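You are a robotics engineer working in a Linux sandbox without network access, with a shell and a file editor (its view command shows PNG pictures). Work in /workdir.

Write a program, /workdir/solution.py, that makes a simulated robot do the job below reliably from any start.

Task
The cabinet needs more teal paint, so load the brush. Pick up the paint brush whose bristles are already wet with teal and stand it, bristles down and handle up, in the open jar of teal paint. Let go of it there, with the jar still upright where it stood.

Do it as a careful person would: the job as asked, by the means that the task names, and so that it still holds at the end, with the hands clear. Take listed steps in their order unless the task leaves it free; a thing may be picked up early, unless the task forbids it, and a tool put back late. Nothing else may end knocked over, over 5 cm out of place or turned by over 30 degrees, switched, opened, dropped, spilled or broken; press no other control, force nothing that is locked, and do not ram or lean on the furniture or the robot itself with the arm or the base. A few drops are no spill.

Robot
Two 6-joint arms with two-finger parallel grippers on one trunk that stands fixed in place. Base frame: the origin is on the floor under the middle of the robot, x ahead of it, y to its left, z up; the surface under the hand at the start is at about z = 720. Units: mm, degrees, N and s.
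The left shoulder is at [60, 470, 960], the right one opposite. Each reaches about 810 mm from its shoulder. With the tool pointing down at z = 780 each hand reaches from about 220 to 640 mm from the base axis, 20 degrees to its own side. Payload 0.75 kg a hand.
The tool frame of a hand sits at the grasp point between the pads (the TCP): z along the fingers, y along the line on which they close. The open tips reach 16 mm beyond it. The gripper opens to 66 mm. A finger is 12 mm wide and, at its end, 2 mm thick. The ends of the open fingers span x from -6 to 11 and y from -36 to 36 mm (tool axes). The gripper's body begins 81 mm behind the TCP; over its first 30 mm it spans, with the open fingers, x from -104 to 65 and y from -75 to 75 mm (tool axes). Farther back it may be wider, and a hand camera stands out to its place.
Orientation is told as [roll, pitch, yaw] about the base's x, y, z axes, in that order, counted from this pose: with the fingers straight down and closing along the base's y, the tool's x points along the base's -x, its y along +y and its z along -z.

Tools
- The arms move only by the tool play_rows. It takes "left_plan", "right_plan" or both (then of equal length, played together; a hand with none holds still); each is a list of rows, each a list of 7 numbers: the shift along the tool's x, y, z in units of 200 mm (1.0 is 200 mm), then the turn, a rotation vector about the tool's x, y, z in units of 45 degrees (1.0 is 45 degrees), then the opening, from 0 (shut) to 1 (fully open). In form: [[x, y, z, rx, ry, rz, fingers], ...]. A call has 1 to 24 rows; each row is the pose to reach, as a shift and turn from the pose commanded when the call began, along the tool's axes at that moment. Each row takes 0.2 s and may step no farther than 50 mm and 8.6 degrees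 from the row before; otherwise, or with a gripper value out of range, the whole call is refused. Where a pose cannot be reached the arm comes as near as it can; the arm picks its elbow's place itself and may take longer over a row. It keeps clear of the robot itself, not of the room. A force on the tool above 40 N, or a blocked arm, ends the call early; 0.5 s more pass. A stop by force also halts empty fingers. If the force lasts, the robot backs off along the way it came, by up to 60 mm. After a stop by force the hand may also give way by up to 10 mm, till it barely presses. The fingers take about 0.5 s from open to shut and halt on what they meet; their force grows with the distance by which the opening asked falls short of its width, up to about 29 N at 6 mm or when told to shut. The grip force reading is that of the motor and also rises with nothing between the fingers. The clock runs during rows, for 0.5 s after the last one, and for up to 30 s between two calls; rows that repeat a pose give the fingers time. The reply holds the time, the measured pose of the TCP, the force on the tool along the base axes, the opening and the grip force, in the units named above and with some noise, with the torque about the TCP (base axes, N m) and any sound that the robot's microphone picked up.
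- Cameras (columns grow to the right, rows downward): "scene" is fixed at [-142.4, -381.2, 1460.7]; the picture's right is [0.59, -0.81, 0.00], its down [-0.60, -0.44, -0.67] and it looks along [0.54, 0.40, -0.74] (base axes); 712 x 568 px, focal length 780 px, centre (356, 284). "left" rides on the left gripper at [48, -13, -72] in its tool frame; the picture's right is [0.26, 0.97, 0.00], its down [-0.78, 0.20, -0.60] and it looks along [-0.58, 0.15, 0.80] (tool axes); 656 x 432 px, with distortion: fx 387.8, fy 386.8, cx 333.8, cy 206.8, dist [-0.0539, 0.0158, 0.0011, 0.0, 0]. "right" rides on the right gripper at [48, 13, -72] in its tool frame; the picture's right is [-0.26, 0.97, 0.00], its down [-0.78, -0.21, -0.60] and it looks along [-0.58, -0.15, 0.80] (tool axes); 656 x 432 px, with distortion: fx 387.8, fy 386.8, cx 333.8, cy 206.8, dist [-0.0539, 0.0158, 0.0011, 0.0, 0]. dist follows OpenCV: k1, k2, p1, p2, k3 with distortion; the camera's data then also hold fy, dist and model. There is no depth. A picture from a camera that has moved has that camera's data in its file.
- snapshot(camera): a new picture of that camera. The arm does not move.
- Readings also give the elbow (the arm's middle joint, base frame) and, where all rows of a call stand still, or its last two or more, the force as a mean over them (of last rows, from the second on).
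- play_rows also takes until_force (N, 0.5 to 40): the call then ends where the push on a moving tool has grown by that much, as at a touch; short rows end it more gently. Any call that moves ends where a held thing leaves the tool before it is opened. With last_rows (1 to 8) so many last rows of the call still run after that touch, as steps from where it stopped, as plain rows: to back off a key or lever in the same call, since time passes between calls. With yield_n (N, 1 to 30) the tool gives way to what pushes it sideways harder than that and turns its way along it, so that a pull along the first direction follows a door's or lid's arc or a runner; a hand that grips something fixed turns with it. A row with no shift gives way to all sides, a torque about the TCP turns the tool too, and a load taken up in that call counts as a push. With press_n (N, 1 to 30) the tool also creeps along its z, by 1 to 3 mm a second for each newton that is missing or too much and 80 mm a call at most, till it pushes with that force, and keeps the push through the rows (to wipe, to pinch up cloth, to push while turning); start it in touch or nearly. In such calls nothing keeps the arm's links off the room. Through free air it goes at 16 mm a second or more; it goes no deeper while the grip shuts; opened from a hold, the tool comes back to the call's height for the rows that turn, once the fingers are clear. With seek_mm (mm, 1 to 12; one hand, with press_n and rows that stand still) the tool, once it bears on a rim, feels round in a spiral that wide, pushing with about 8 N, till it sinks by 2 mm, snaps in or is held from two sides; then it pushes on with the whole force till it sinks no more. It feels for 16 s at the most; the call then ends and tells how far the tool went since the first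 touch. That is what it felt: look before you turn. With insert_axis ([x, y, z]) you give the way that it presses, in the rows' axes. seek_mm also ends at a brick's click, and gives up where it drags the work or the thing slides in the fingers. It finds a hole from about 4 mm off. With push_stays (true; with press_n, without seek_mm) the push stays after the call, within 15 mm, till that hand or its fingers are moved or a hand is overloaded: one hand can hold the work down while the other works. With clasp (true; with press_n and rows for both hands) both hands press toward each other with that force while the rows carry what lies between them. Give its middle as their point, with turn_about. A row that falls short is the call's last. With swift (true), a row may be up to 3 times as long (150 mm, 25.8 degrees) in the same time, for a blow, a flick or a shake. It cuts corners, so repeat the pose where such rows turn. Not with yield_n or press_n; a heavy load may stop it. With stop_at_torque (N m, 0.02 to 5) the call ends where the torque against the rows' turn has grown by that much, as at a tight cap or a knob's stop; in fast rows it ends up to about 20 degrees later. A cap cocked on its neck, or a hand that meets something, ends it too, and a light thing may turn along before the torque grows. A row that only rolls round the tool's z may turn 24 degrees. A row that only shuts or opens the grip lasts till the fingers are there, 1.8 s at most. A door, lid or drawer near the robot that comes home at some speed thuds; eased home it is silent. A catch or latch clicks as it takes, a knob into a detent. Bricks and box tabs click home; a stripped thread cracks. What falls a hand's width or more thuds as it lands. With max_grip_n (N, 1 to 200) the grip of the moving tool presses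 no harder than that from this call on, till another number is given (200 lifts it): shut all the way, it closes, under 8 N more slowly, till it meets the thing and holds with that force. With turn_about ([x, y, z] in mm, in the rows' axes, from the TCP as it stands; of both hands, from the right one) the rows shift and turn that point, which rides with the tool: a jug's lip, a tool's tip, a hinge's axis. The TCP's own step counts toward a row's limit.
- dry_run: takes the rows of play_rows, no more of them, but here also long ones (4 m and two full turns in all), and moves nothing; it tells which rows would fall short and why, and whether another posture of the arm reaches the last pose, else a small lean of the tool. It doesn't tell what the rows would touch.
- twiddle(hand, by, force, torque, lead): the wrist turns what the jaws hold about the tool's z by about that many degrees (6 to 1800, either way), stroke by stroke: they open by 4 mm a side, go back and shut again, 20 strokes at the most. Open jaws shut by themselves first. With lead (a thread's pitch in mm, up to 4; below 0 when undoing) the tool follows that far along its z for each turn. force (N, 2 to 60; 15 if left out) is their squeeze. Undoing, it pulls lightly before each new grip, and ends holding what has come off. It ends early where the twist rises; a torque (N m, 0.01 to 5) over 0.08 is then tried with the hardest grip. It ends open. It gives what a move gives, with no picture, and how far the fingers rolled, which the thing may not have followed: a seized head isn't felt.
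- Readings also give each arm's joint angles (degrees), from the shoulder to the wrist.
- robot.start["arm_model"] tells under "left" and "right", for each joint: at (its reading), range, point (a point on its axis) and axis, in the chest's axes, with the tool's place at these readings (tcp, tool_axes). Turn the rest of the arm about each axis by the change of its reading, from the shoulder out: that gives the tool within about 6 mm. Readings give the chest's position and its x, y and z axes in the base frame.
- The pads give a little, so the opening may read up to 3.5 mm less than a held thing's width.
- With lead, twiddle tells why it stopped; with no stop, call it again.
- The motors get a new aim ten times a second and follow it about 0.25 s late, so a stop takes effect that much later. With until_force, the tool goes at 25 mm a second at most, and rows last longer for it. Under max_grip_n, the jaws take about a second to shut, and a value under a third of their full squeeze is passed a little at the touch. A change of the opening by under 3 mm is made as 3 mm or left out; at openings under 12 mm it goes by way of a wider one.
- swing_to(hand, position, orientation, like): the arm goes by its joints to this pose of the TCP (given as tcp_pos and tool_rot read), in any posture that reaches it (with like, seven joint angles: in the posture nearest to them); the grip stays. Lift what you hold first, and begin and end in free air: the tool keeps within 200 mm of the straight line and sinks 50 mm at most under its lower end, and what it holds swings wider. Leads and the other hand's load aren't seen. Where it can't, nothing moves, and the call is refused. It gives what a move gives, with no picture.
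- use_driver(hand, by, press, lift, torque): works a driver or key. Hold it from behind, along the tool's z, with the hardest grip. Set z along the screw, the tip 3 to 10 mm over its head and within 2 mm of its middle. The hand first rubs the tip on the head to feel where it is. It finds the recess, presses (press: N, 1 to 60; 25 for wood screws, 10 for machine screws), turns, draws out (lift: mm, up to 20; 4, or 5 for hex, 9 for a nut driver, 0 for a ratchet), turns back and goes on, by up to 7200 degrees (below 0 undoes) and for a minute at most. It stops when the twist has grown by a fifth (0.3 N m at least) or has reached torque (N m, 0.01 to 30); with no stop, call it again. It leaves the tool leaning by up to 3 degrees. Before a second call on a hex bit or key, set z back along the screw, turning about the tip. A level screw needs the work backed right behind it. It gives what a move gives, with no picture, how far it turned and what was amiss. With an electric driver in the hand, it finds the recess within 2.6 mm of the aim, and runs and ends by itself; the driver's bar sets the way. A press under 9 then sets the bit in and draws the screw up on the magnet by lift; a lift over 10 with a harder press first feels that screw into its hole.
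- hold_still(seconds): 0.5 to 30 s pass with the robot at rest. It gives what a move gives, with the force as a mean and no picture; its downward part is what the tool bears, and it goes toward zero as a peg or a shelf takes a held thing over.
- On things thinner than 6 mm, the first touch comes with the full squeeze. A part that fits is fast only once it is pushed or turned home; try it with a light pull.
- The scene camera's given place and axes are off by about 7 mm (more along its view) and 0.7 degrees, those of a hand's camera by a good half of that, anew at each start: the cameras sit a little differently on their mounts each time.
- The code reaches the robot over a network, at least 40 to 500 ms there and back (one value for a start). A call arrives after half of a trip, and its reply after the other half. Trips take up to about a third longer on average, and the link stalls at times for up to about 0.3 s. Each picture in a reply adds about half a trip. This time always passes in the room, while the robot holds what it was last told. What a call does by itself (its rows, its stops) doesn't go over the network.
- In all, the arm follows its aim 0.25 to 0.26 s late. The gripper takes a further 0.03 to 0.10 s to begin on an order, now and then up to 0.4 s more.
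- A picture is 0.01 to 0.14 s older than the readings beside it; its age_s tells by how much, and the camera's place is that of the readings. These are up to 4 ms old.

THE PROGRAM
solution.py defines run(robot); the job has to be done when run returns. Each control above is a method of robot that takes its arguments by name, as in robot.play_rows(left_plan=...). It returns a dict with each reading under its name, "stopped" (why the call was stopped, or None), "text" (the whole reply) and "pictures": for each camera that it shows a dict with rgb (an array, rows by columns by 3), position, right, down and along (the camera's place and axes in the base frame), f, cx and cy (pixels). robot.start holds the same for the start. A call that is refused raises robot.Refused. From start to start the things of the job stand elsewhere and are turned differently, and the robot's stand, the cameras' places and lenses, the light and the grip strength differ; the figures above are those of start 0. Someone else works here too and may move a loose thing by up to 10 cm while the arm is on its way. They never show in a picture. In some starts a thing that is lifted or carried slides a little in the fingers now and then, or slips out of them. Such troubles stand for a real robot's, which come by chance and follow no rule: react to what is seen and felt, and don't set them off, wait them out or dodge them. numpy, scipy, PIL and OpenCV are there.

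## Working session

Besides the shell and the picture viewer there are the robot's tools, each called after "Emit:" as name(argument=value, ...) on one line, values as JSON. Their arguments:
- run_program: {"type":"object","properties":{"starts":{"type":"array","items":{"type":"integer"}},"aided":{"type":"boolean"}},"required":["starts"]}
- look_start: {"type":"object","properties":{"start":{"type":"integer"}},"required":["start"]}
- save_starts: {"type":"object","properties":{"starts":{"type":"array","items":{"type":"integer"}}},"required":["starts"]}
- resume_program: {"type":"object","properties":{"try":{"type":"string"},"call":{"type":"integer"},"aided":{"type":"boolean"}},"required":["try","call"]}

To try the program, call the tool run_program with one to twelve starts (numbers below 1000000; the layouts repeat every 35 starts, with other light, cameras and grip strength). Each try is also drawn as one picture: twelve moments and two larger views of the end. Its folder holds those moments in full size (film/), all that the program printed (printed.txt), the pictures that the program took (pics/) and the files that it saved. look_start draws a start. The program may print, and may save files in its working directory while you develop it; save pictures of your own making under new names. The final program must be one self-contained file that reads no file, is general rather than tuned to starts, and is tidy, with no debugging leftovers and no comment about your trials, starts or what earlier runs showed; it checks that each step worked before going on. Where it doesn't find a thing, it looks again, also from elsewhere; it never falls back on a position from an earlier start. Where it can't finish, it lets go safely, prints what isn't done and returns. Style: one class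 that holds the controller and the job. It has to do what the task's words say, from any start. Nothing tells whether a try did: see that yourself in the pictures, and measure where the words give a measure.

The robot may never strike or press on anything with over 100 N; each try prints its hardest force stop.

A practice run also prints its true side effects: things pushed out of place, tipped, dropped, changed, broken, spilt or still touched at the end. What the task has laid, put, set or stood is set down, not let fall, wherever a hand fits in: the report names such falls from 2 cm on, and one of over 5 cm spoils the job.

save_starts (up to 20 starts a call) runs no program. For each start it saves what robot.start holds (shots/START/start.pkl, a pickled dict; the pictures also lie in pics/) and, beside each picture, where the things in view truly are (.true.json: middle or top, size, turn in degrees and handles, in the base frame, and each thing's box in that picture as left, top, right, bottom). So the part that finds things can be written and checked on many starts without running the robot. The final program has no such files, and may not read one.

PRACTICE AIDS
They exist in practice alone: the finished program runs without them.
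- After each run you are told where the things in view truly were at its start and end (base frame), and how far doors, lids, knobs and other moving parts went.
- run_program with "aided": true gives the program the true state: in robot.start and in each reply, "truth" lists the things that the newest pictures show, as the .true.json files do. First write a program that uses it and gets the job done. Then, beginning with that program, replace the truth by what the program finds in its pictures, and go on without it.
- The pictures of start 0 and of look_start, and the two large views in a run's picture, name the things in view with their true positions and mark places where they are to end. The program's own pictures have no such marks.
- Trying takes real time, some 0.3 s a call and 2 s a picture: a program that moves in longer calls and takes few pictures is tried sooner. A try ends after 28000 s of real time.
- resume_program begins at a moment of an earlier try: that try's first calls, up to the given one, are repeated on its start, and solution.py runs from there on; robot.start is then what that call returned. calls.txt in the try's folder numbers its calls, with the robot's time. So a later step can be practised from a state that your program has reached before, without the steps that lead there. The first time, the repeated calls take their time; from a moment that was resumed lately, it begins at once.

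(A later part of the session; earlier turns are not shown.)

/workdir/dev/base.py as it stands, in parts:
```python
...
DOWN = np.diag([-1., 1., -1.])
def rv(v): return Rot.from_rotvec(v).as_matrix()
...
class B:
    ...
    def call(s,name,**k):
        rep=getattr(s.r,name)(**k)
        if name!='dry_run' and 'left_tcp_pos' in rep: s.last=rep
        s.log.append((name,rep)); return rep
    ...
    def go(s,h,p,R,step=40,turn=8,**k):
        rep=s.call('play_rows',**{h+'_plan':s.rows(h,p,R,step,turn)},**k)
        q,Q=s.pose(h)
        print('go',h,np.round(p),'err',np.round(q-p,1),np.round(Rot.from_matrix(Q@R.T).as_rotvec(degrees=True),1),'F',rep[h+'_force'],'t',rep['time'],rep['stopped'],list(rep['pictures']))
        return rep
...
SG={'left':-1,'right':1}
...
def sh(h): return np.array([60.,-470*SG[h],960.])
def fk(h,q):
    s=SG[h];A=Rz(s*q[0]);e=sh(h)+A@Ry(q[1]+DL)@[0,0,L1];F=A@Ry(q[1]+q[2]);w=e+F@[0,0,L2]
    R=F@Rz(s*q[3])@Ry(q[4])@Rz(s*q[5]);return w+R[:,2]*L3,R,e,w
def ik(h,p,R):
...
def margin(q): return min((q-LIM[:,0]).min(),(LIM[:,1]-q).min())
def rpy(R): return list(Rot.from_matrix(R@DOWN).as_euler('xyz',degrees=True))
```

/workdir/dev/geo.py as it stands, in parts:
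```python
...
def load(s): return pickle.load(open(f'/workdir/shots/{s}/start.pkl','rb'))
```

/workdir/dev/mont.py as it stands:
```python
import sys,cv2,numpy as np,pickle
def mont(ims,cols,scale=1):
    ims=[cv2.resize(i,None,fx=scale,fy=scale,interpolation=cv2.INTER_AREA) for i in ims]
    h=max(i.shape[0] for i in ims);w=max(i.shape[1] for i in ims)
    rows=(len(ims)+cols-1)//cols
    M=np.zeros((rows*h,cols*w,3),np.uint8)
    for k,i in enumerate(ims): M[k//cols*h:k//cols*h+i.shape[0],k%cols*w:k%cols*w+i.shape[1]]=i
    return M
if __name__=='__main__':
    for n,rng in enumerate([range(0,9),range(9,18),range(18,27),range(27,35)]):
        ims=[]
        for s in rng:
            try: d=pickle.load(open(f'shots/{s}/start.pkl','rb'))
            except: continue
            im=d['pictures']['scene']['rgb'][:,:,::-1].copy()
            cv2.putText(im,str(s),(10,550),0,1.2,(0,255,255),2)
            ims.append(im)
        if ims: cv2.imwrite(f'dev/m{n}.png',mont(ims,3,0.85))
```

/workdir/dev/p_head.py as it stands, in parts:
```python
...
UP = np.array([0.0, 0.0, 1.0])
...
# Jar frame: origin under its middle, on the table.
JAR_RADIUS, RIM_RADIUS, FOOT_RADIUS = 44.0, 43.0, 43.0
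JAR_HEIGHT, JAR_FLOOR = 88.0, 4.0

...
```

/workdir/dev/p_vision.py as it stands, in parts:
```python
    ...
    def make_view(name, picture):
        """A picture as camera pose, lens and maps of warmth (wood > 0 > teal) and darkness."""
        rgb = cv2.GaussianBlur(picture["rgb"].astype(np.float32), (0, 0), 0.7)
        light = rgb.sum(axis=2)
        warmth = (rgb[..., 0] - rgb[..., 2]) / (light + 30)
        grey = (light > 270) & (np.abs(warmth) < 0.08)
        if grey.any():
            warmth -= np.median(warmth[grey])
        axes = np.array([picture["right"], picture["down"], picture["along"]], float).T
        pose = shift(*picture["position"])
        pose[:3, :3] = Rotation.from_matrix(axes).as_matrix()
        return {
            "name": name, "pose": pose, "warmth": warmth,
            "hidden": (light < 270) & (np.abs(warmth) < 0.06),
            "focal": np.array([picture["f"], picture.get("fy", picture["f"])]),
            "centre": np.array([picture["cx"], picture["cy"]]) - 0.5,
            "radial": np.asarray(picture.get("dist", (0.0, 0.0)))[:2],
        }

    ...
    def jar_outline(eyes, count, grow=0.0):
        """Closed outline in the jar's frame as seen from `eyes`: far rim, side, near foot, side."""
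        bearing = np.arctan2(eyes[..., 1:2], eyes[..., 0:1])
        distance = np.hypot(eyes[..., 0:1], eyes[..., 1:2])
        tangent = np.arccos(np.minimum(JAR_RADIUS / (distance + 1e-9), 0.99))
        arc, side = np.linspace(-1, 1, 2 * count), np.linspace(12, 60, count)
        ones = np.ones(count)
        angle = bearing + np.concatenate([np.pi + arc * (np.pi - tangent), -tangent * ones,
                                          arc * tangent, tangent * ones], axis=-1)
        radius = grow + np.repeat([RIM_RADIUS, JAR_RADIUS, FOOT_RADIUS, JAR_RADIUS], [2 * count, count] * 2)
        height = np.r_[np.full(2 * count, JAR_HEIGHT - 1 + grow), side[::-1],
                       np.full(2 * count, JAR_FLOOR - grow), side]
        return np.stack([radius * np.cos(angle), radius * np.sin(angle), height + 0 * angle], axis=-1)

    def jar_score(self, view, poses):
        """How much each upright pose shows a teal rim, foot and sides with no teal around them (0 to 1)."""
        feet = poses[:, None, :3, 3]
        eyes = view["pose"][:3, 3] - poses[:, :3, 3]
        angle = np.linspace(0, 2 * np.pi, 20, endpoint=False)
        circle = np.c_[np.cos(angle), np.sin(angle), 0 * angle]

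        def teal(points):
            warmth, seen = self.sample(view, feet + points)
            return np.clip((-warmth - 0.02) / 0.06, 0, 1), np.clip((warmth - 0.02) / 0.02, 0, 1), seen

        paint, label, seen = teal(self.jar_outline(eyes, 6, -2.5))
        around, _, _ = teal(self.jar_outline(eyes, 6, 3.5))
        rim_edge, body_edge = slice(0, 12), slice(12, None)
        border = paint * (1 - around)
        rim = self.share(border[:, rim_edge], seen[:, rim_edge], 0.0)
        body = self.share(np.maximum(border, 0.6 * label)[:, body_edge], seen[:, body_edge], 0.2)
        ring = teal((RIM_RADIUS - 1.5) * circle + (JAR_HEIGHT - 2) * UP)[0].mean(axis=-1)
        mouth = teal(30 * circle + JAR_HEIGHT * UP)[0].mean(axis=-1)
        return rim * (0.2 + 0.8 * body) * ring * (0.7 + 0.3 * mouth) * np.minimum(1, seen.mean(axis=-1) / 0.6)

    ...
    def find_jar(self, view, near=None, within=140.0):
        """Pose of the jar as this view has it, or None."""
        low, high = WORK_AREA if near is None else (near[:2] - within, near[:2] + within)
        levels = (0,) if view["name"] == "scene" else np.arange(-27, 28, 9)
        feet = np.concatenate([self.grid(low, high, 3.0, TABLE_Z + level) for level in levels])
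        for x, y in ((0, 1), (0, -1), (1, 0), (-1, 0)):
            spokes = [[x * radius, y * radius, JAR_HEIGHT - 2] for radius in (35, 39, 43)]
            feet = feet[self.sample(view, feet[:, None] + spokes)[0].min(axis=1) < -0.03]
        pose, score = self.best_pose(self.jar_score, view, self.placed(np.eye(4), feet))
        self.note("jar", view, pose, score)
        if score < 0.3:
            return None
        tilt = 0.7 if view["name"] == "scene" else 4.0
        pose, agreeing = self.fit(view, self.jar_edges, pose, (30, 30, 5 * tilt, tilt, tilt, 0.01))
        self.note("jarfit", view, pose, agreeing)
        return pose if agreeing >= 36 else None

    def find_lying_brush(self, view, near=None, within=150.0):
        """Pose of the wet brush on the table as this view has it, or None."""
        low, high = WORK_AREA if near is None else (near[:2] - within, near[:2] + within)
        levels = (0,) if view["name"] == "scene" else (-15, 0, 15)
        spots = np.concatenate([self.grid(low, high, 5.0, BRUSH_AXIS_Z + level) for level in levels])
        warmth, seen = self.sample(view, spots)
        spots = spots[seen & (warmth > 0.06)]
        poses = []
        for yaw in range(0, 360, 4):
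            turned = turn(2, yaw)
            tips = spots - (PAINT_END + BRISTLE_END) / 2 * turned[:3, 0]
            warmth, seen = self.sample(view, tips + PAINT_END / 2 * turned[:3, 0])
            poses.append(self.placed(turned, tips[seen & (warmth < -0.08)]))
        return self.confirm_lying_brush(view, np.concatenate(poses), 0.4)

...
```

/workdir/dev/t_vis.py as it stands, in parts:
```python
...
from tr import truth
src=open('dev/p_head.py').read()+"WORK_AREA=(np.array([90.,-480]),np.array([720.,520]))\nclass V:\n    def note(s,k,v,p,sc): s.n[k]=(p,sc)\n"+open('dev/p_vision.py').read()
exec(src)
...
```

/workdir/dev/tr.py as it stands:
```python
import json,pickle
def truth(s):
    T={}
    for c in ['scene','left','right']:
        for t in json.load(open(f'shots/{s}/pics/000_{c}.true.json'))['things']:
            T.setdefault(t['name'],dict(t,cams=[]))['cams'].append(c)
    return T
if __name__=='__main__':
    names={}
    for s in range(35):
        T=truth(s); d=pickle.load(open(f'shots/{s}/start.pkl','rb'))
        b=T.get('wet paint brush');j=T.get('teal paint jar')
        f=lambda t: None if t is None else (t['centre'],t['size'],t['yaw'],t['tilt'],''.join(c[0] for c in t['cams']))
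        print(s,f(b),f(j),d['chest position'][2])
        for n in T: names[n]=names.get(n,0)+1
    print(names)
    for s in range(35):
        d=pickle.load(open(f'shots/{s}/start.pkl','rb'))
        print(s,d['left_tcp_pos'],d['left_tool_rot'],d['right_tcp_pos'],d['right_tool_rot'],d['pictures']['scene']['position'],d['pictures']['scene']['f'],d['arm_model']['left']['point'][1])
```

```bash
cd /workdir; python3 - <<'E'
s=open('dev/p_vision.py').read()
s=s.replace('''        levels = (0,) if view["name"] == "scene" else np.arange(-27, 28, 9)
''','''        levels = np.arange(-2.4, 2.5, 0.6) * view["height_error"]
''')
s=s.replace('''        levels = (0,) if view["name"] == "scene" else (-15, 0, 15)
''','''        levels = np.arange(-2, 3) * view["height_error"]
''')
s=s.replace('''        tilt = 0.7 if view["name"] == "scene" else 4.0
''','''        height, tilt = view["height_error"], view["angle_error"]
''').replace("5 * tilt, tilt","height, tilt")
s=s.replace('''            "name": name, "pose": pose, "warmth": warmth,
''','''            "name": name, "pose": pose, "warmth": warmth,
            "height_error": 9.0 if name == "scene" else 14.0,
            "angle_error": 0.7 if name == "scene" else 4.0,
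''')
s=s.replace("np.full(2 * count, JAR_HEIGHT - 1 + grow)","np.full(2 * count, JAR_HEIGHT - 0.5 + grow)").replace("np.full(2 * count, JAR_FLOOR - grow)","np.full(2 * count, JAR_FLOOR - 0.6 * grow)")
s=s.replace("(RIM_RADIUS - 1.5) * circle + (JAR_HEIGHT - 2) * UP","(RIM_RADIUS - 1) * circle + (JAR_HEIGHT - 1) * UP")
open('dev/p_vision.py','w').write(s)
s=open('dev/p_head.py').read()
s=s.replace("44.0, 43.0, 43.0","43.3, 42.0, 42.6").replace("88.0, 4.0","88.0, 3.0")
open('dev/p_head.py','w').write(s)
E
python3 dev/t_vis.py scene | awk '{printf "%s | ", $0; if (NR%2==0) print ""}'; echo; python3 dev/t_vis.py left,right | grep '\[' | awk '{printf "%s | ", $0; if (NR%2==0) print ""}'
```

```text
0 s J 0.82 67 [-4 -8  7] B 1.00 112 [-12 -16  19] 0.1 0.8s | 1 s J 0.61 60 [-2  8  4] B 0.92 94 [ 5  5 11] 0.1 1.2s | 
2 s J 0.77 76 [ 4 -5  7] B 0.99 112 [ 10 -11  13] -0.9 0.4s | 3 s J 0.83 74 [18  8 -2] B 1.00 100 [10  3 -8] 0.6 0.5s | 
4 s J 0.96 83 [ 4 23 13] B 0.99 113 [ 1 19 17] 0.3 0.4s | 5 s J 0.85 67 [ 0 10  4] B 0.78 62 [ 5  1 16] 0.9 0.4s | 
6 s J 0.73 73 [10 -7 12] B 0.95 98 [0 1 0] 1.4 0.4s | 7 s J 0.62 68 [ 7 10 26] B 0.97 89 [ 6  8 23] -0.3 0.3s | 
8 s J 0.78 73 [12 -9  2] B 0.52 95 [10 -8 -2] 0.1 2.0s | 9 s J 0.97 83 [16 11 14] B 1.00 111 [17  8 12] -0.3 0.4s | 
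10 s J 0.81 68 [10 -7 10] B 0.94 98 [ 0  4 -3] 0.4 0.6s | 11 s J 0.74 69 [ 0 13  4] B 0.99 107 [ 3 11  8] -0.7 0.4s | 
12 s J 0.29 0  B 1.00 110 [-5  3 -4] -0.6 0.4s | 13 s J 0.77 76 [ 3 -1  7] B 0.92 111 [-1 -3  8] 0.6 0.4s | 
14 s J 0.94 79 [6 4 9] B 1.00 112 [ 8  2 12] -0.3 0.4s | 15 s J 0.56 59 [13 10 13] B 0.94 100 [2 3 3] 0.0 0.4s | 
16 s J 0.43 51 [-59 -27 -26] B 0.93 101 [12  2 20] -0.1 0.5s | 17 s J 0.65 64 [8 9 2] B 0.99 103 [6 6 0] -0.3 0.3s | 
18 s J 0.96 82 [ 7 -1  7] B 1.00 113 [13 -4 12] 0.4 0.3s | 19 s J 0.76 68 [-7 -1 11] B 0.99 104 [-6 -2 14] -0.5 0.4s | 
20 s J 0.84 71 [1 5 6] B 0.92 100 [2 1 9] 0.1 0.4s | 21 s J 0.97 83 [-5 11 17] B 0.97 110 [ 0 10 20] -0.8 0.5s | 
22 s J 0.58 76 [-2 13  8] B 0.97 107 [ 4 16 13] -0.8 0.5s | 23 s J 0.80 75 [-4  3  2] B 1.00 105 [-3  1  4] 0.4 0.3s | 
24 s J 0.57 58 [8 0 8] B 0.98 112 [ 8 -4 12] -0.4 0.4s | 25 s J 0.97 79 [ 6 -6 11] B 0.97 104 [  7 -12  15] -0.9 0.4s | 
26 s J 0.95 83 [-10  -9 -12] B 0.94 107 [ -6 -14  -6] 0.3 0.4s | 27 s J 0.94 80 [22 -3  2] B 1.00 100 [ 16   2 -18] -0.8 0.4s | 
28 s J 0.82 71 [ 9  0 13] B 0.97 75 [14  3 20] 0.1 0.4s | 29 s J 0.83 72 [ 9  8 27] B 1.00 90 [ 3  2 17] -0.9 0.4s | 
30 s J 0.69 77 [-12   7   5] B 0.95 101 [-4  0  1] 0.1 0.4s | 31 s J 0.59 58 [ 13  -2 -14] B 1.00 113 [ -3 -10   6] 0.1 0.4s | 
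32 s J 0.84 70 [ 6 -4 12] B 0.99 103 [ 6 -8 14] 0.7 0.4s | 33 s J 0.52 60 [ 9 12  5] B 0.96 109 [ -6  17 -10] -0.3 1.1s | 
34 s J 0.87 70 [ 1 -4 -7] B 0.73 107 [6 2 2] 0.5 0.5s | 
0 l J 0.00 0  B 0.80 54 [ 3 -7  3] 1.4 0.3s | 1 r J 0.86 64 [  7 -24   0] B 0.15 0  0.4s | 
2 r J 0.72 39 [-1  6 10] B 0.00 0  0.3s | 3 l J 0.11 0  B 0.98 93 [35 23 -1] -2.1 0.3s | 
4 l J 0.34 34  B 0.97 108 [-20  -7  -4] -0.1 1.6s | 4 r J 0.85 64 [  5 -18   2] B 0.43 30  0.5s | 
5 r J 0.33 40 [ 17  33 -35] B 0.04 0  0.3s | 6 l J 0.14 0  B 0.58 42 [-8 -5 -6] -2.4 0.3s | 
8 l J 0.18 0  B 0.86 59 [10  9  7] -0.3 0.4s | 8 r J 0.85 78 [ 10 -13  13] B 0.07 0  0.3s | 
9 r J 0.84 70 [ 2  0 -1] B 0.00 0  0.4s | 11 r J 0.74 42 [ 0  1 15] B 0.04 0  0.4s | 
14 l J 0.51 52 [-20  26   2] B 0.96 109 [ 1 14  8] -7.8 0.4s | 17 l J 0.13 0  B 0.88 59 [-20  -9   7] 3.2 1.9s | 
18 r J 0.35 40 [ 19 -20 -25] B 0.24 0  0.3s | 20 l J 0.00 0  B 0.88 60 [-5  6 11] 1.5 0.4s | 
21 l J 0.30 40 [429 590 -39] B 0.09 0  0.3s | 22 r J 0.35 41 [ 54   9 -30] B 0.01 0  0.3s | 
24 l J 0.31 40 [461 470 -47] B 0.09 0  0.5s | 25 l J 0.00 0  B 0.87 56 [-16  -1   9] 1.0 0.5s | 
25 r J 0.65 64 [  8 -13   5] B 0.83 77 [ -9 -21   2] 2.6 0.5s | 27 l J 0.39 35  B 0.93 97 [-15  -5  -1] 6.0 2.3s | 
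27 r J 0.70 62 [ 8 15  4] B 0.94 50 [-11  11  10] 3.7 0.7s | 28 r J 0.62 67 [-4 35  6] B 0.95 66 [-8 29 17] 1.3 0.5s | 
30 l J 0.34 40 [366 533 -24] B 1.00 109 [10 16 15] 3.4 3.8s | 30 r J 0.63 62 [21 14  4] B 0.15 0  0.6s | 
32 r J 0.55 62 [ 8 19 19] B 0.02 0  0.4s | 33 r J 0.65 36 [  1 -14  10] B 0.28 0  0.5s | 
```

```bash
cd /workdir; python3 - <<'E'
s=open('dev/p_vision.py').read()
a=s.index('        light = rgb.sum(axis=2)');b=s.index('        axes = np.array')
s=s[:a]+'''        light = rgb.sum(axis=2)
        grey = (light > 300) & (light < 720) & (np.ptp(rgb, axis=2) < 0.08 * light)
        if grey.any():
            rgb /= 3 * np.median(rgb[grey] / light[grey][:, None], axis=0)
        warmth = (rgb[..., 0] - rgb[..., 2]) / np.maximum(light, 330)
'''+s[b:]
s=s.replace('(light < 270) & (np.abs(warmth) < 0.06)','(light < 270) & (np.abs(warmth) < 0.05)')
open('dev/p_vision.py','w').write(s)
E
python3 dev/t_vis.py scene | awk '{printf "%s | ", $0; if (NR%2==0) print ""}' | grep -E "^(6|8|12|14|16|24|28|32|34) "
```

```text
6 s J 0.79 67 [12 -9 15] B 0.96 100 [0 2 0] 1.4 0.8s | 7 s J 0.65 70 [ 8 11 29] B 0.98 95 [ 6  8 23] -0.4 0.5s | 
8 s J 0.77 73 [ 13 -11   5] B 0.55 95 [10 -8 -2] 0.2 2.4s | 9 s J 0.96 84 [17 13 18] B 1.00 112 [17  8 12] -0.3 0.8s | 
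12 s J 0.29 0  B 1.00 110 [-6  3 -1] -0.7 0.9s | 13 s J 0.79 76 [4 0 9] B 0.92 111 [-1 -3  8] 0.6 0.6s | 
14 s J 0.93 81 [ 8  4 13] B 1.00 113 [ 8  2 12] -0.3 0.6s | 15 s J 0.55 59 [14 11 15] B 0.95 98 [2 3 2] -0.1 0.5s | 
16 s J 0.58 65 [21 11 26] B 0.93 107 [12  2 19] -0.0 0.6s | 17 s J 0.66 63 [11 11  6] B 0.99 107 [ 5  6 -1] -0.3 0.4s | 
24 s J 0.60 67 [19 -2 23] B 0.98 113 [ 8 -4 12] -0.4 0.7s | 25 s J 0.97 79 [ 9 -5 17] B 0.97 98 [  6 -12  12] -0.8 0.7s | 
28 s J 0.83 71 [10  1 15] B 0.97 77 [14  3 20] 0.0 0.5s | 29 s J 0.83 72 [10 10 29] B 1.00 88 [ 2  2 16] -1.2 0.6s | 
32 s J 0.86 74 [10 -4 18] B 1.00 106 [ 5 -8 14] 0.6 0.6s | 33 s J 0.50 61 [ 3 12 -1] B 0.96 112 [-6 17 -9] -0.3 1.7s | 
34 s J 0.87 70 [5 3 0] B 0.76 106 [6 2 2] 0.6 0.9s | 
```

```bash
cd /workdir; sed -i 's/43.3, 42.0, 42.6/43.8, 42.5, 43.1/' dev/p_head.py; cat dev/base.py > solution.py; cat >> solution.py <<'E'
def run(robot):
    b=B(robot); rng=np.random.default_rng(1); out=[]
    b.go('right',[300,-430,1080],DOWN); b.go('left',[300,430,1080],DOWN)
    for h in ('left','right'):
        s=-SG[h]
        p=np.array([380,s*120.,950]);R=DOWN.copy()
        rep=b.call('swing_to',hand=h,position=list(p),orientation=rpy(R))
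        for k in range(45):
            while True:
                sc=[1,0.3,0.08][k%3]
                p2=p+sc*rng.normal(size=3)*60; R2=rv(sc*rng.normal(size=3)*0.25)@R
                sol=ik(h,p2,R2)
                if sol and margin(sol[0])>8 and sol[0][4]>20 and 330<p2[0]<520 and 0<s*p2[1]<330 and 880<p2[2]<1020 and R2[2,2]<-0.5: break
            d=R.T@(p2-p); w=Rot.from_matrix(R.T@R2).as_rotvec(degrees=True)
            n=max(2,int(np.ceil(max(np.linalg.norm(d)/25,np.linalg.norm(w)/6))))
            rep=b.call('play_rows',**{h+'_plan':[list(d*i/n/200)+list(w*i/n/45)+[1] for i in range(1,n+1)]})
            p,R=p2,R2
            if rep['stopped']: print(rep['stopped'])
            out.append((h,p,R,rep))
        b.go(h,[300,s*430,1080],DOWN)
    pickle.dump(out,open('walk.pkl','wb'))
E
```

```text
(no output)
```

Emit:
run_program(starts=[1,2], aided=true)

```text
start 1: the program ran to its end; ended at 123 s after 96 calls; force stops 0; side effects: none; picture: runs/006_start1/film.png
truly, at the start (base frame, mm): wet paint brush middle [324.0, 95.0, 727.0], turned 123.0 degrees; teal paint jar middle [394.0, -77.0, 764.0], turned 88.0 degrees; used stir stick middle [440.0, 308.0, 722.0], turned -85.0 degrees; teal paint jar lid middle [475.0, -197.0, 727.0], turned -90.0 degrees; sanding block middle [550.0, 338.0, 735.0], turned -75.0 degrees; black rag middle [470.0, -357.0, 734.0], its own corners [[495.0, -351.0, 721.0], [501.0, -296.0, 721.0], [393.0, -324.0, 721.0], [474.0, -455.0, 721.0]], 42% lying open; narrow paint brush middle [642.0, 110.0, 725.0], turned -94.0 degrees; pink rag middle [555.0, -398.0, 734.0], its own corners [[552.0, -424.0, 721.0], [498.0, -435.0, 721.0], [516.0, -324.0, 721.0], [654.0, -393.0, 721.0]], 42%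 lying open
truly, at the end (base frame, mm): wet paint brush middle [324.0, 95.0, 727.0], turned 123.0 degrees; teal paint jar middle [394.0, -77.0, 764.0], turned 88.0 degrees; coral paint jar middle [459.0, -539.0, 754.0], turned -50.0 degrees; black rag middle [470.0, -357.0, 734.0], its own corners [[495.0, -351.0, 721.0], [501.0, -296.0, 721.0], [393.0, -324.0, 721.0], [474.0, -455.0, 721.0]], 42% lying open; used stir stick middle [440.0, 308.0, 722.0], turned -85.0 degrees; pink rag middle [555.0, -398.0, 734.0], its own corners [[552.0, -424.0, 721.0], [498.0, -435.0, 721.0], [516.0, -324.0, 721.0], [654.0, -393.0, 721.0]], 42% lying open; sanding block middle [550.0, 338.0, 735.0], turned -75.0 degrees; teal paint jar lid middle [475.0, -197.0, 727.0], turned -90.0 degrees
truly, parts that move: mirror door turns from 0 (shut) to 120 (open) degrees: 0 at the start, 0 to 0 on the way, 0 at the end
go right [ 300 -430 1080] err [ 1.   3.3 -2.4] [0.5 0.1 0.2] F [10.7, 2.1, 3.6] t 2.4 None []
go left [ 300  430 1080] err [ 2.2 -3.8 -3.7] [-0.3  0.3 -0.1] F [11.9, -2.5, 4.5] t 4.5 None []
go left [ 300  430 1080] err [ 2.4 -1.7 -4.2] [-0.9  0.8  0. ] F [9.0, -2.4, 7.1] t 62.7 None []
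go right [ 300 -430 1080] err [ 1.2  7.  -4.4] [-0.1  0.5  0.3] F [1.4, 0.4, -8.3] t 122.8 None []

start 2: the program ran to its end; ended at 119 s after 96 calls; force stops 0; side effects: none; picture: runs/006_start2/film.png
truly, at the start (base frame, mm): wet paint brush middle [306.0, 146.0, 727.0], turned 142.0 degrees; teal paint jar middle [374.0, -73.0, 764.0], turned 87.0 degrees; teal paint jar lid middle [475.0, -205.0, 727.0], turned -90.0 degrees; used stir stick middle [440.0, 300.0, 722.0], turned -85.0 degrees; water mister trigger middle [690.0, 369.0, 900.0], turned to -0.0 degrees (shut 0.0, open 20.0); sanding block middle [550.0, 330.0, 735.0], turned -75.0 degrees
truly, at the end (base frame, mm): wet paint brush middle [306.0, 146.0, 727.0], turned 142.0 degrees; teal paint jar middle [374.0, -73.0, 764.0], turned 87.0 degrees; black rag middle [470.0, -457.0, 734.0], its own corners [[495.0, -451.0, 721.0], [501.0, -396.0, 721.0], [393.0, -424.0, 721.0], [474.0, -555.0, 721.0]], 42% lying open; used stir stick middle [440.0, 300.0, 722.0], turned -85.0 degrees; coral paint jar middle [459.0, -639.0, 754.0], turned -50.0 degrees; pink rag middle [556.0, -498.0, 734.0], its own corners [[552.0, -523.0, 721.0], [498.0, -535.0, 721.0], [516.0, -424.0, 721.0], [654.0, -493.0, 721.0]], 42% lying open; water mister trigger middle [690.0, 369.0, 900.0], turned to -0.0 degrees (shut 0.0, open 20.0); sanding block middle [550.0, 330.0, 735.0], turned -75.0 degrees; teal paint jar lid middle [475.0, -205.0, 727.0], turned -90.0 degrees
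truly, parts that move: water mister trigger turns from 0 (shut) to 20 (open) degrees: -0 at the start, -0 to -0 on the way, -0 at the end; mirror door turns from 0 (shut) to 120 (open) degrees: 0 at the start, 0 to 0 on the way, 0 at the end
go right [ 300 -430 1080] err [ 1.6 -0.4  1.6] [ 0.6 -0.1  0.1] F [11.8, 2.0, 5.7] t 2.2 None []
go left [ 300  430 1080] err [ 0.7 -0.3 -1.6] [-0.2  0.5  0.1] F [9.4, -1.8, 6.2] t 3.8 None []
go left [ 300  430 1080] err [ 0.2 -0.6 -4.2] [-0.6  0.3 -0.3] F [9.8, -3.0, 5.4] t 61.0 None []
go right [ 300 -430 1080] err [-0.1  4.9 -5.9] [-0.   0.2  0.2] F [-0.1, -0.4, -8.5] t 119.3 None []
```

```bash
cd /workdir; cat > dev/e7.py <<'E'
from base import *
np.set_printoptions(precision=2,suppress=True,linewidth=170)
for st in (1,2):
  W=pickle.load(open(f'runs/006_start{st}/walk.pkl','rb'))
  for h in ('left','right'):
    D=[(ik(h,p,R)[0],ik(h,np.array(r[h+'_tcp_pos']),Rot.from_euler('xyz',r[h+'_tool_rot'],degrees=True).as_matrix()@DOWN)[0]) for hh,p,R,r in W if hh==h]
    C=np.array([d[0] for d in D]);M=np.array([d[1] for d in D]);E=(C-M)[1:];dM=np.diff(M,axis=0)
    print(st,h)
    for name,m in(('+',dM>0.8),('-',dM<-0.8)):
        print(name,np.array([E[m[:,j],j].mean() for j in range(6)]),np.array([E[m[:,j],j].std() for j in range(6)]))
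    if st==1 and h=='left':
        dC=np.diff(C,axis=0)
        for k in range(14): print(dC[k],dM[k],E[k])
E
python3 dev/e7.py
```

```text
1 left
+ [ 0.27 -0.07  0.19  0.54  0.37  0.32] [0.12 0.35 0.41 0.2  0.22 0.2 ]
- [-0.09 -2.64 -1.1  -0.05 -0.31 -0.16] [0.09 0.32 0.68 0.17 0.26 0.23]
[-0.07 -3.07  3.08 -1.02 -0.25  2.61] [-0.22 -3.03  3.04 -0.44  0.26  1.97] [-0.25 -2.4   0.18  0.02 -0.1   0.2 ]
[ 0.57 -0.09  0.45 -0.57 -0.1   0.36] [ 0.15 -0.2   0.47 -0.67 -0.02  0.44] [ 0.18 -2.29  0.16  0.13 -0.17  0.13]
[-0.7  -1.19  6.47 14.04  2.85 12.55] [-0.49 -0.89  6.12 13.66  2.66 12.44] [-0.03 -2.59  0.51  0.5   0.02  0.25]
[  1.61  10.82 -17.07  -5.78   7.98  12.22] [  1.22   8.39 -15.67  -5.18   7.56  12.2 ] [ 0.36 -0.16 -0.9  -0.1   0.44  0.27]
[ 1.32 -0.05 -0.49 -0.76 -0.84  0.34] [ 1.32  0.47 -1.23 -0.82  0.02  0.62] [ 0.36 -0.68 -0.15 -0.04 -0.43 -0.  ]
[  6.16  10.59 -16.93  -0.9    7.11   2.8 ] [  6.3    9.79 -15.4   -1.1    6.02   2.48] [ 0.21  0.12 -1.68  0.16  0.65  0.32]
[-3.45  0.76 -0.84  3.58  3.32 -5.1 ] [-3.31  1.12 -1.81  3.26  3.81 -4.57] [ 0.08 -0.24 -0.71  0.49  0.16 -0.2 ]
[ 0.46  0.84 -2.78 -0.76  0.58  0.56] [ 0.23  1.09 -2.91 -0.23  0.74  0.1 ] [ 0.31 -0.49 -0.58 -0.04  0.    0.26]
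[ -5.46   1.42  13.91  10.54  -8.93 -24.95] [ -5.     1.4   12.69   9.85  -8.45 -23.99] [-0.14 -0.48  0.64  0.65 -0.48 -0.7 ]
[-1.84  5.49 -2.35  0.54  3.81 -1.35] [-1.98  5.23 -0.91  0.9   2.95 -1.83] [-0.   -0.22 -0.81  0.29  0.38 -0.21]
[ 0.37 -0.48  0.19 -1.53  0.89 -0.31] [ 0.02  0.27 -0.48 -1.23  0.96 -0.46] [ 0.35 -0.97 -0.14 -0.    0.32 -0.06]
[  9.28  -7.39  -4.72 -17.51  -2.82  -5.67] [  9.25  -5.42  -4.33 -17.29  -2.33  -5.52] [ 0.38 -2.93 -0.53 -0.22 -0.17 -0.21]
[-2.67  2.19 -1.16  1.04  0.77 -0.61] [-2.26 -0.1  -0.59  0.55  0.16 -0.95] [-0.04 -0.64 -1.1   0.27  0.44  0.13]
[-0.48  2.25 -3.61  0.28  3.26 -2.02] [-0.44  1.82 -3.42  0.19  2.98 -1.82] [-0.08 -0.2  -1.29  0.36  0.72 -0.06]
1 right
+ [-2.13 -2.26  0.45 14.11 -2.61 -9.8 ] [ 4.08  3.31  1.09 29.62  5.96 15.24]
- [-3.01 -2.62 -0.06  8.94 -2.07 -9.66] [ 4.33  2.2   1.29 17.13  7.59 25.58]
2 left
+ [ 0.15 -0.34  0.05  0.48  0.29  0.19] [0.11 0.4  0.28 0.13 0.29 0.24]
- [-0.1  -2.42 -0.66  0.01 -0.31 -0.13] [0.11 0.29 0.71 0.13 0.19 0.19]
2 right
+ [-1.85 -1.32  0.58 15.55 -2.51 -9.32] [ 4.05  3.1   1.15 30.73  6.18 15.  ]
- [-3.13 -2.77 -0.57  9.76 -2.14 -9.88] [ 4.26  2.28  1.68 16.88  7.32 25.82]
```

```bash
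cd /workdir; cat > dev/e8.py <<'E'
from base import *
np.set_printoptions(precision=1,suppress=True,linewidth=170)
W=pickle.load(open(f'runs/006_start1/walk.pkl','rb'))
for k,(h,p,R,r) in enumerate([w for w in W if w[0]=='right'][:16]):
    Q=Rot.from_euler('xyz',r[h+'_tool_rot'],degrees=True).as_matrix()@DOWN
    print(k,np.array(r[h+'_tcp_pos'])-p,Rot.from_matrix(Q@R.T).as_rotvec(degrees=True),ik(h,p,R)[0],r[h+'_joint angles'],[l for l in r['text'].split('\n') if not l.startswith(('left_','right_','time','chest'))])
E
python3 dev/e8.py
```

```text
0 [-2.8 -1.6 -9.6] [-1.1  0.5 -0.2] [42.3 48.4 39.6  3.  89.5 45.7] [42.5, 48.8, 0.0, 40.8, 2.6, 89.2, 46.0] ["right joints allow a turn about the tool's z of: [130.0, -220.0]"]
1 [ 0.1 -0.9 -8. ] [-0.5  0.7 -0. ] [43.8 52.2 30.9 -0.  96.8 53.6] [43.7, 53.3, 0.0, 30.5, 0.1, 97.1, 53.6] ["right joints allow a turn about the tool's z of: [120.0, -220.0]"]
2 [-0.1 -0.9 -7.9] [-0.8  0.6  0.2] [43.7 54.7 26.   0.7 99.6 54.4] [43.7, 56.0, 0.0, 25.0, 0.5, 100.3, 54.1] ["right joints allow a turn about the tool's z of: [120.0, -230.0]"]
3 [ 0.1 -3.  -7.2] [-1.1  0.7 -0.3] [49.1 51.7 42.9 13.4 84.4 54.7] [48.9, 52.7, 0.0, 42.4, 13.3, 85.2, 55.0] ["right joints allow a turn about the tool's z of: [120.0, -230.0]"]
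4 [  0.5  -1.8 -25.6] [-1.8  1.7 -0. ] [52.4 45.3 48.5  7.1 86.4 59.7] [52.2, 48.5, 0.0, 47.6, 7.2, 86.7, 59.4] ["right joints allow a turn about the tool's z of: [110.0, -230.0]"]
5 [-1.9 -1.5 -8.5] [-0.8  0.5 -0.1] [52.1 48.4 42.1  7.1 91.4 59.4] [52.2, 48.8, 0.0, 43.0, 7.1, 91.1, 59.5] ["right joints allow a turn about the tool's z of: [110.0, -230.0]"]
6 [ -0.9  -0.4 -24.2] [-2.   1.2 -0.2] [34.9 37.  64.  36.4 89.1 22.1] [35.1, 39.4, 0.0, 64.4, 35.7, 88.3, 22.1] ["right joints allow a turn about the tool's z of: [150.0, -190.0]"]
7 [-0.1 -2.4 -9.4] [-0.9  0.7 -0.4] [36.  41.5 60.  38.1 89.5 17.2] [35.8, 42.2, 0.0, 60.6, 37.9, 89.1, 17.2] ["right joints allow a turn about the tool's z of: [150.0, -190.0]"]
8 [ -0.8  -0.7 -19.4] [-1.4  1.6  0.4] [35.2 39.7 63.2 38.5 87.  15. ] [35.3, 42.2, 0.0, 62.6, 38.3, 87.5, 15.0] ["right joints allow a turn about the tool's z of: [160.0, -190.0]"]
9 [-2.3 -1.4 -8.2] [-1.3  0.5 -0.1] [ 33.4  59.5  44.1  52.7 103.9   4.8] [33.5, 59.9, 0.0, 44.9, 52.1, 103.6, 5.1] ["right joints allow a turn about the tool's z of: [170.0, -180.0]"]
10 [ -4.5  -2.6 -23.6] [-2.1  2.1  0.5] [ 32.6  58.1  41.2  55.7 103.3   7. ] [32.8, 60.4, 0.0, 41.7, 55.1, 103.5, 7.1] ["right joints allow a turn about the tool's z of: [160.0, -180.0]"]
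11 [ -1.3  -3.3 -26.6] [-1.6  2.4 -0.2] [ 33.3  56.6  43.4  53.8 100.    7.5] [33.1, 59.4, 0.0, 43.6, 53.7, 100.0, 7.3] ["right joints allow a turn about the tool's z of: [160.0, -180.0]"]
12 [ -2.6   0.3 -17.3] [-1.   2.3  0.1] [ 29.1  23.2  88.2  28.5  75.5 -11.8] [29.2, 25.7, 0.0, 88.1, 28.7, 75.8, -11.7] ["right joints allow a turn about the tool's z of: [180.0, -160.0]"]
13 [ -6.2  -2.5 -22.9] [-1.4  3.2  0.1] [ 29.3  22.9  83.1  23.7  73.5 -13.2] [29.2, 25.2, 0.0, 83.9, 24.1, 73.9, -13.3] ["right joints allow a turn about the tool's z of: [180.0, -160.0]"]
14 [ -1.7  -0.4 -19.3] [-1.2  2.   0.2] [ 28.6  21.5  84.5  23.8  73.5 -15. ] [28.7, 23.9, 0.0, 84.6, 23.7, 73.4, -15.2] ["right joints allow a turn about the tool's z of: [190.0, -160.0]"]
15 [ -1.5  -3.5 -18.2] [-1.8  2.  -0.3] [ 36.3  17.5 103.7  30.4  49.5 -43.7] [36.2, 19.9, 0.0, 103.4, 29.8, 49.8, -43.0] ["right joints allow a turn about the tool's z of: [220.0, -130.0]"]
```

```bash
cd /workdir; sed -i "s/\[:16\])/[15:26])/" dev/e8.py; python3 dev/e8.py | cut -c1-230; cat > dev/e9.py <<'E'
from base import *
from scipy.optimize import least_squares
np.set_printoptions(precision=2,suppress=True,linewidth=170)
for st in (1,2):
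  W=pickle.load(open(f'runs/006_start{st}/walk.pkl','rb'))
  for h in ('left','right'):
    D=[(ik(h,p,R)[0],ik(h,np.array(r[h+'_tcp_pos']),Rot.from_euler('xyz',r[h+'_tool_rot'],degrees=True).as_matrix()@DOWN)[0]) for hh,p,R,r in W if hh==h]
    if h=='right': D=D[:17]
    C=np.array([d[0] for d in D]);M=np.array([d[1] for d in D]);E=(C-M)
    dC=np.diff(C,axis=0)
    out=[]
    for j in range(6):
        f=lambda x: np.clip(E[:-1,j]+dC[:,j],x[0]-x[1],x[0]+x[1])-E[1:,j]
        r=least_squares(f,[E[:,j].mean(),E[:,j].std()]);out.append([*r.x,r.fun.std()])
    print(st,h,*np.array(out).T)
E
python3 dev/e9.py
```

```text
0 [ -1.5  -3.5 -18.2] [-1.8  2.  -0.3] [ 36.3  17.5 103.7  30.4  49.5 -43.7] [36.2, 19.9, 0.0, 103.4, 29.8, 49.8, -43.0] ["right joints allow a turn about the tool's z of: [220.0, -130.0]"]
1 [  0.1  -2.3 -17.7] [-1.8  1.9 -0.2] [ 38.7  15.4 106.4  35.7  46.5 -48.4] [38.5, 18.1, 0.0, 105.7, 35.0, 47.0, -47.7] ["right joints allow a turn about the tool's z of: [220.0, -120.0]"]
2 [ -0.7  -1.4 -16.8] [-1.5  1.8  0. ] [ 38.8  14.9 108.9  35.6  44.3 -48.7] [38.7, 17.4, 0.0, 108.3, 35.3, 44.7, -48.4] ["right joints allow a turn about the tool's z of: [220.0, -120.0]"]
3 [ -4.2   0.1 -12.5] [-0.8  1.9  0.3] [ 30.4   7.  120.4  19.1  34.1 -34.5] [30.6, 8.9, 0.0, 120.4, 19.4, 34.5, -34.7] ["right joints allow a turn about the tool's z of: [210.0, -140.0]"]
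4 [ -7.6  -6.3 -18.5] [-1.3  2.6  0. ] [ 32.    5.6 118.6  13.8  31.2 -28.2] [31.6, 7.3, 0.0, 119.7, 14.6, 31.5, -29.1] ["right joints allow a turn about the tool's z of: [200.0, -140.0]"]
5 [ -2.8  -3.2 -14.5] [-1.3  1.9 -0.1] [ 33.    4.1 119.6  12.7  30.7 -26. ] [32.9, 5.9, 0.0, 119.7, 12.3, 31.1, -25.8] ["right joints allow a turn about the tool's z of: [200.0, -150.0]"]
6 [-4.1 -1.6 -9.5] [-0.9  1.8  0.6] [ 19.9  -4.7 131.9  25.3  21.  -45.5] [19.8, -3.6, 0.0, 131.9, 24.5, 21.9, -45.3] ["right joints allow a turn about the tool's z of: [220.0, -130.0]"]
7 [-0.2  0.5 -0. ] [-0.6 -0.1  0. ] [ 12.   -1.5 132.5  49.3  26.5 -79. ] [12.4, -1.5, 0.0, 132.4, 47.8, 26.1, -77.6] ["right joints allow a turn about the tool's z of: [250.0, -90.0]"]
8 [ 0.5 -1.5 -0.3] [-0.3  0.3  0.2] [ 13.5  -1.5 133.5  52.6  24.1 -80.3] [13.3, -1.3, 0.0, 133.1, 51.3, 24.7, -79.4] ["right joints allow a turn about the tool's z of: [250.0, -90.0]"]
9 [-2.3 -3.8 -8.6] [-0.2  1.1 -0.2] [ 47.9  -5.4 119.9 -54.5  40.9  53.3] [47.6, -5.2, 0.0, 120.8, -53.9, 40.4, 53.2] ["right joints allow a turn about the tool's z of: [120.0, -230.0]"]
10 [ 0.7  0.4 -2.4] [ 0.2  0.6 -0.1] [ 50.2   1.5 121.2 -77.8  46.7  81.2] [50.0, 1.9, 0.0, 120.9, -77.0, 46.3, 80.7] ["right joints allow a turn about the tool's z of: [90.0, -250.0]"]
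1 left [ 0.08 -1.37 -0.42  0.24  0.03  0.07] [0.19 1.3  0.68 0.28 0.36 0.23] [0.1  0.3  0.55 0.17 0.24 0.21]
1 right [ 0.01 -1.48 -0.18  0.17 -0.03 -0.05] [0.15 0.82 0.3  0.29 0.09 0.1 ] [0.05 0.46 0.51 0.2  0.41 0.25]
2 left [ 0.02 -1.38 -0.35  0.21  0.02  0.01] [0.12 1.07 0.4  0.23 0.26 0.17] [0.1  0.32 0.52 0.15 0.26 0.23]
2 right [ 0.03 -1.17 -0.63  0.28  0.18  0.01] [0.15 1.45 1.04 0.31 0.43 0.23] [0.08 0.31 0.72 0.19 0.44 0.29]
```

```bash
cd /workdir; cat > dev/e10.py <<'E'
from base import *
np.set_printoptions(precision=2,suppress=True,linewidth=170)
def jac(h,q):
    p,R,_,_=fk(h,q);J=[]
    for j in range(6):
        d=np.zeros(6);d[j]=0.01;p2,R2,_,_=fk(h,q+d)
        J.append(np.r_[(p2-p)/1000,Rot.from_matrix(R2@R.T).as_rotvec()]/np.radians(0.01))
    return np.array(J)
for st in (1,2):
  W=pickle.load(open(f'runs/006_start{st}/walk.pkl','rb'))
  for h in ('left','right'):
    X=[w for w in W if w[0]==h]
    if h=='right':
        for k,(_,p,R,r) in enumerate(X):
            if np.linalg.norm(np.array(r[h+'_tcp_pos'])-p)>35 or np.degrees(Rot.from_matrix(Rot.from_euler('xyz',r[h+'_tool_rot'],degrees=True).as_matrix()@DOWN@R.T).magnitude())>6:
                print('diverge',k,ik(h,*X[k-1][1:3])[0],ik(h,p,R)[0],r[h+'_joint angles'],[l for l in r['text'].split('\n') if not l.startswith(('left_','right_','time','chest'))]);break
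        X=X[:26]
    C=np.array([ik(h,p,R)[0] for _,p,R,r in X]);M=np.array([np.delete(r[h+'_joint angles'],2) for *_,r in X]);E=C-M
    T=np.array([jac(h,m)@np.r_[r[h+'_force'],r[h+'_ft_torque']] for m,(*_,r) in zip(M,X)])
    reach=np.array([np.hypot(*(fk(h,m)[3]-sh(h))[:2]) for m in M])/500
    dM=np.diff(M,axis=0)
    for j in (1,2):
        A=np.c_[T[:,j],np.ones(len(T)),reach];x=np.linalg.lstsq(A,E[:,j],rcond=None)[0]
        o=f'{st} {h} j{j} E~tau,1,reach {x} res {(A@x-E[:,j]).std():.2f}'
        for sg in (1,-1):
            m=np.r_[False,sg*dM[:,j]>0.8];y=np.polyfit(reach[m],T[m,j],1);o+=f' | tau{sg:+d} {T[m,j].mean():.2f}+-{T[m,j].std():.2f} fit {y} {(np.polyval(y,reach[m])-T[m,j]).std():.2f}'
        print(o)
E
python3 dev/e10.py
```

```text
1 left j1 E~tau,1,reach [ 0.17 -3.71  2.25] res 1.15 | tau+1 0.98+-1.33 fit [ 3.02 -2.21] 1.31 | tau-1 0.23+-1.06 fit [ 1.97 -1.71] 1.04
1 left j2 E~tau,1,reach [-0.12  1.03 -1.33] res 0.48 | tau+1 -4.93+-0.97 fit [ 0.04 -4.97] 0.97 | tau-1 4.35+-2.28 fit [2.71 1.52] 2.27
diverge 33 [ 44.05   1.43 117.86 -79.72  21.55  63.97] [ 25.42   3.82 117.26  82.67  21.48 -87.97] [35.6, 2.8, 0.0, 118.5, -25.5, 4.1, 14.7] ["right hand out of reach, approached as far as the arm can: row 4 (row 4: the arm can't take that pose from this posture; short by 4.0 mm and 6.0 degrees)", "right joints allow a turn about the tool's z of: [180.0, -190.0]"]
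1 right j1 E~tau,1,reach [ 0.06 -0.5  -1.22] res 0.94 | tau+1 1.00+-2.42 fit [ 8.52 -7.15] 1.08 | tau-1 0.25+-1.27 fit [-3.33  3.1 ] 1.07
1 right j2 E~tau,1,reach [-0.09 -0.6   0.55] res 0.50 | tau+1 -4.14+-1.35 fit [ 0.8  -4.88] 1.34 | tau-1 4.74+-1.68 fit [3.24 1.34] 1.57
2 left j1 E~tau,1,reach [ 0.05 -1.99  0.63] res 1.04 | tau+1 0.78+-1.22 fit [0.71 0.04] 1.22 | tau-1 0.44+-0.91 fit [ 2.01 -1.52] 0.89
2 left j2 E~tau,1,reach [-0.11 -1.71  1.51] res 0.49 | tau+1 -4.29+-0.86 fit [-1.15 -3.17] 0.85 | tau-1 4.23+-1.48 fit [-8.54 13.29] 1.37
diverge 33 [ 44.05   1.43 117.86 -79.72  21.55  63.97] [ 25.42   3.82 117.26  82.67  21.48 -87.97] [35.7, 2.6, 0.0, 118.2, -23.6, 5.0, 12.7] ["right hand out of reach, approached as far as the arm can: row 4 (row 4: the arm can't take that pose from this posture; short by 4.0 mm and 6.0 degrees)", "right joints allow a turn about the tool's z of: [180.0, -190.0]"]
2 right j1 E~tau,1,reach [ 0.2  -0.62 -0.98] res 1.20 | tau+1 0.44+-2.28 fit [ 6.8  -6.05] 1.50 | tau-1 0.14+-1.43 fit [-4.56  3.8 ] 1.17
2 right j2 E~tau,1,reach [-0.19  0.27 -0.97] res 0.70 | tau+1 -4.83+-1.08 fit [-3.42 -1.79] 0.79 | tau-1 3.65+-2.84 fit [-0.6   4.25] 2.84
```

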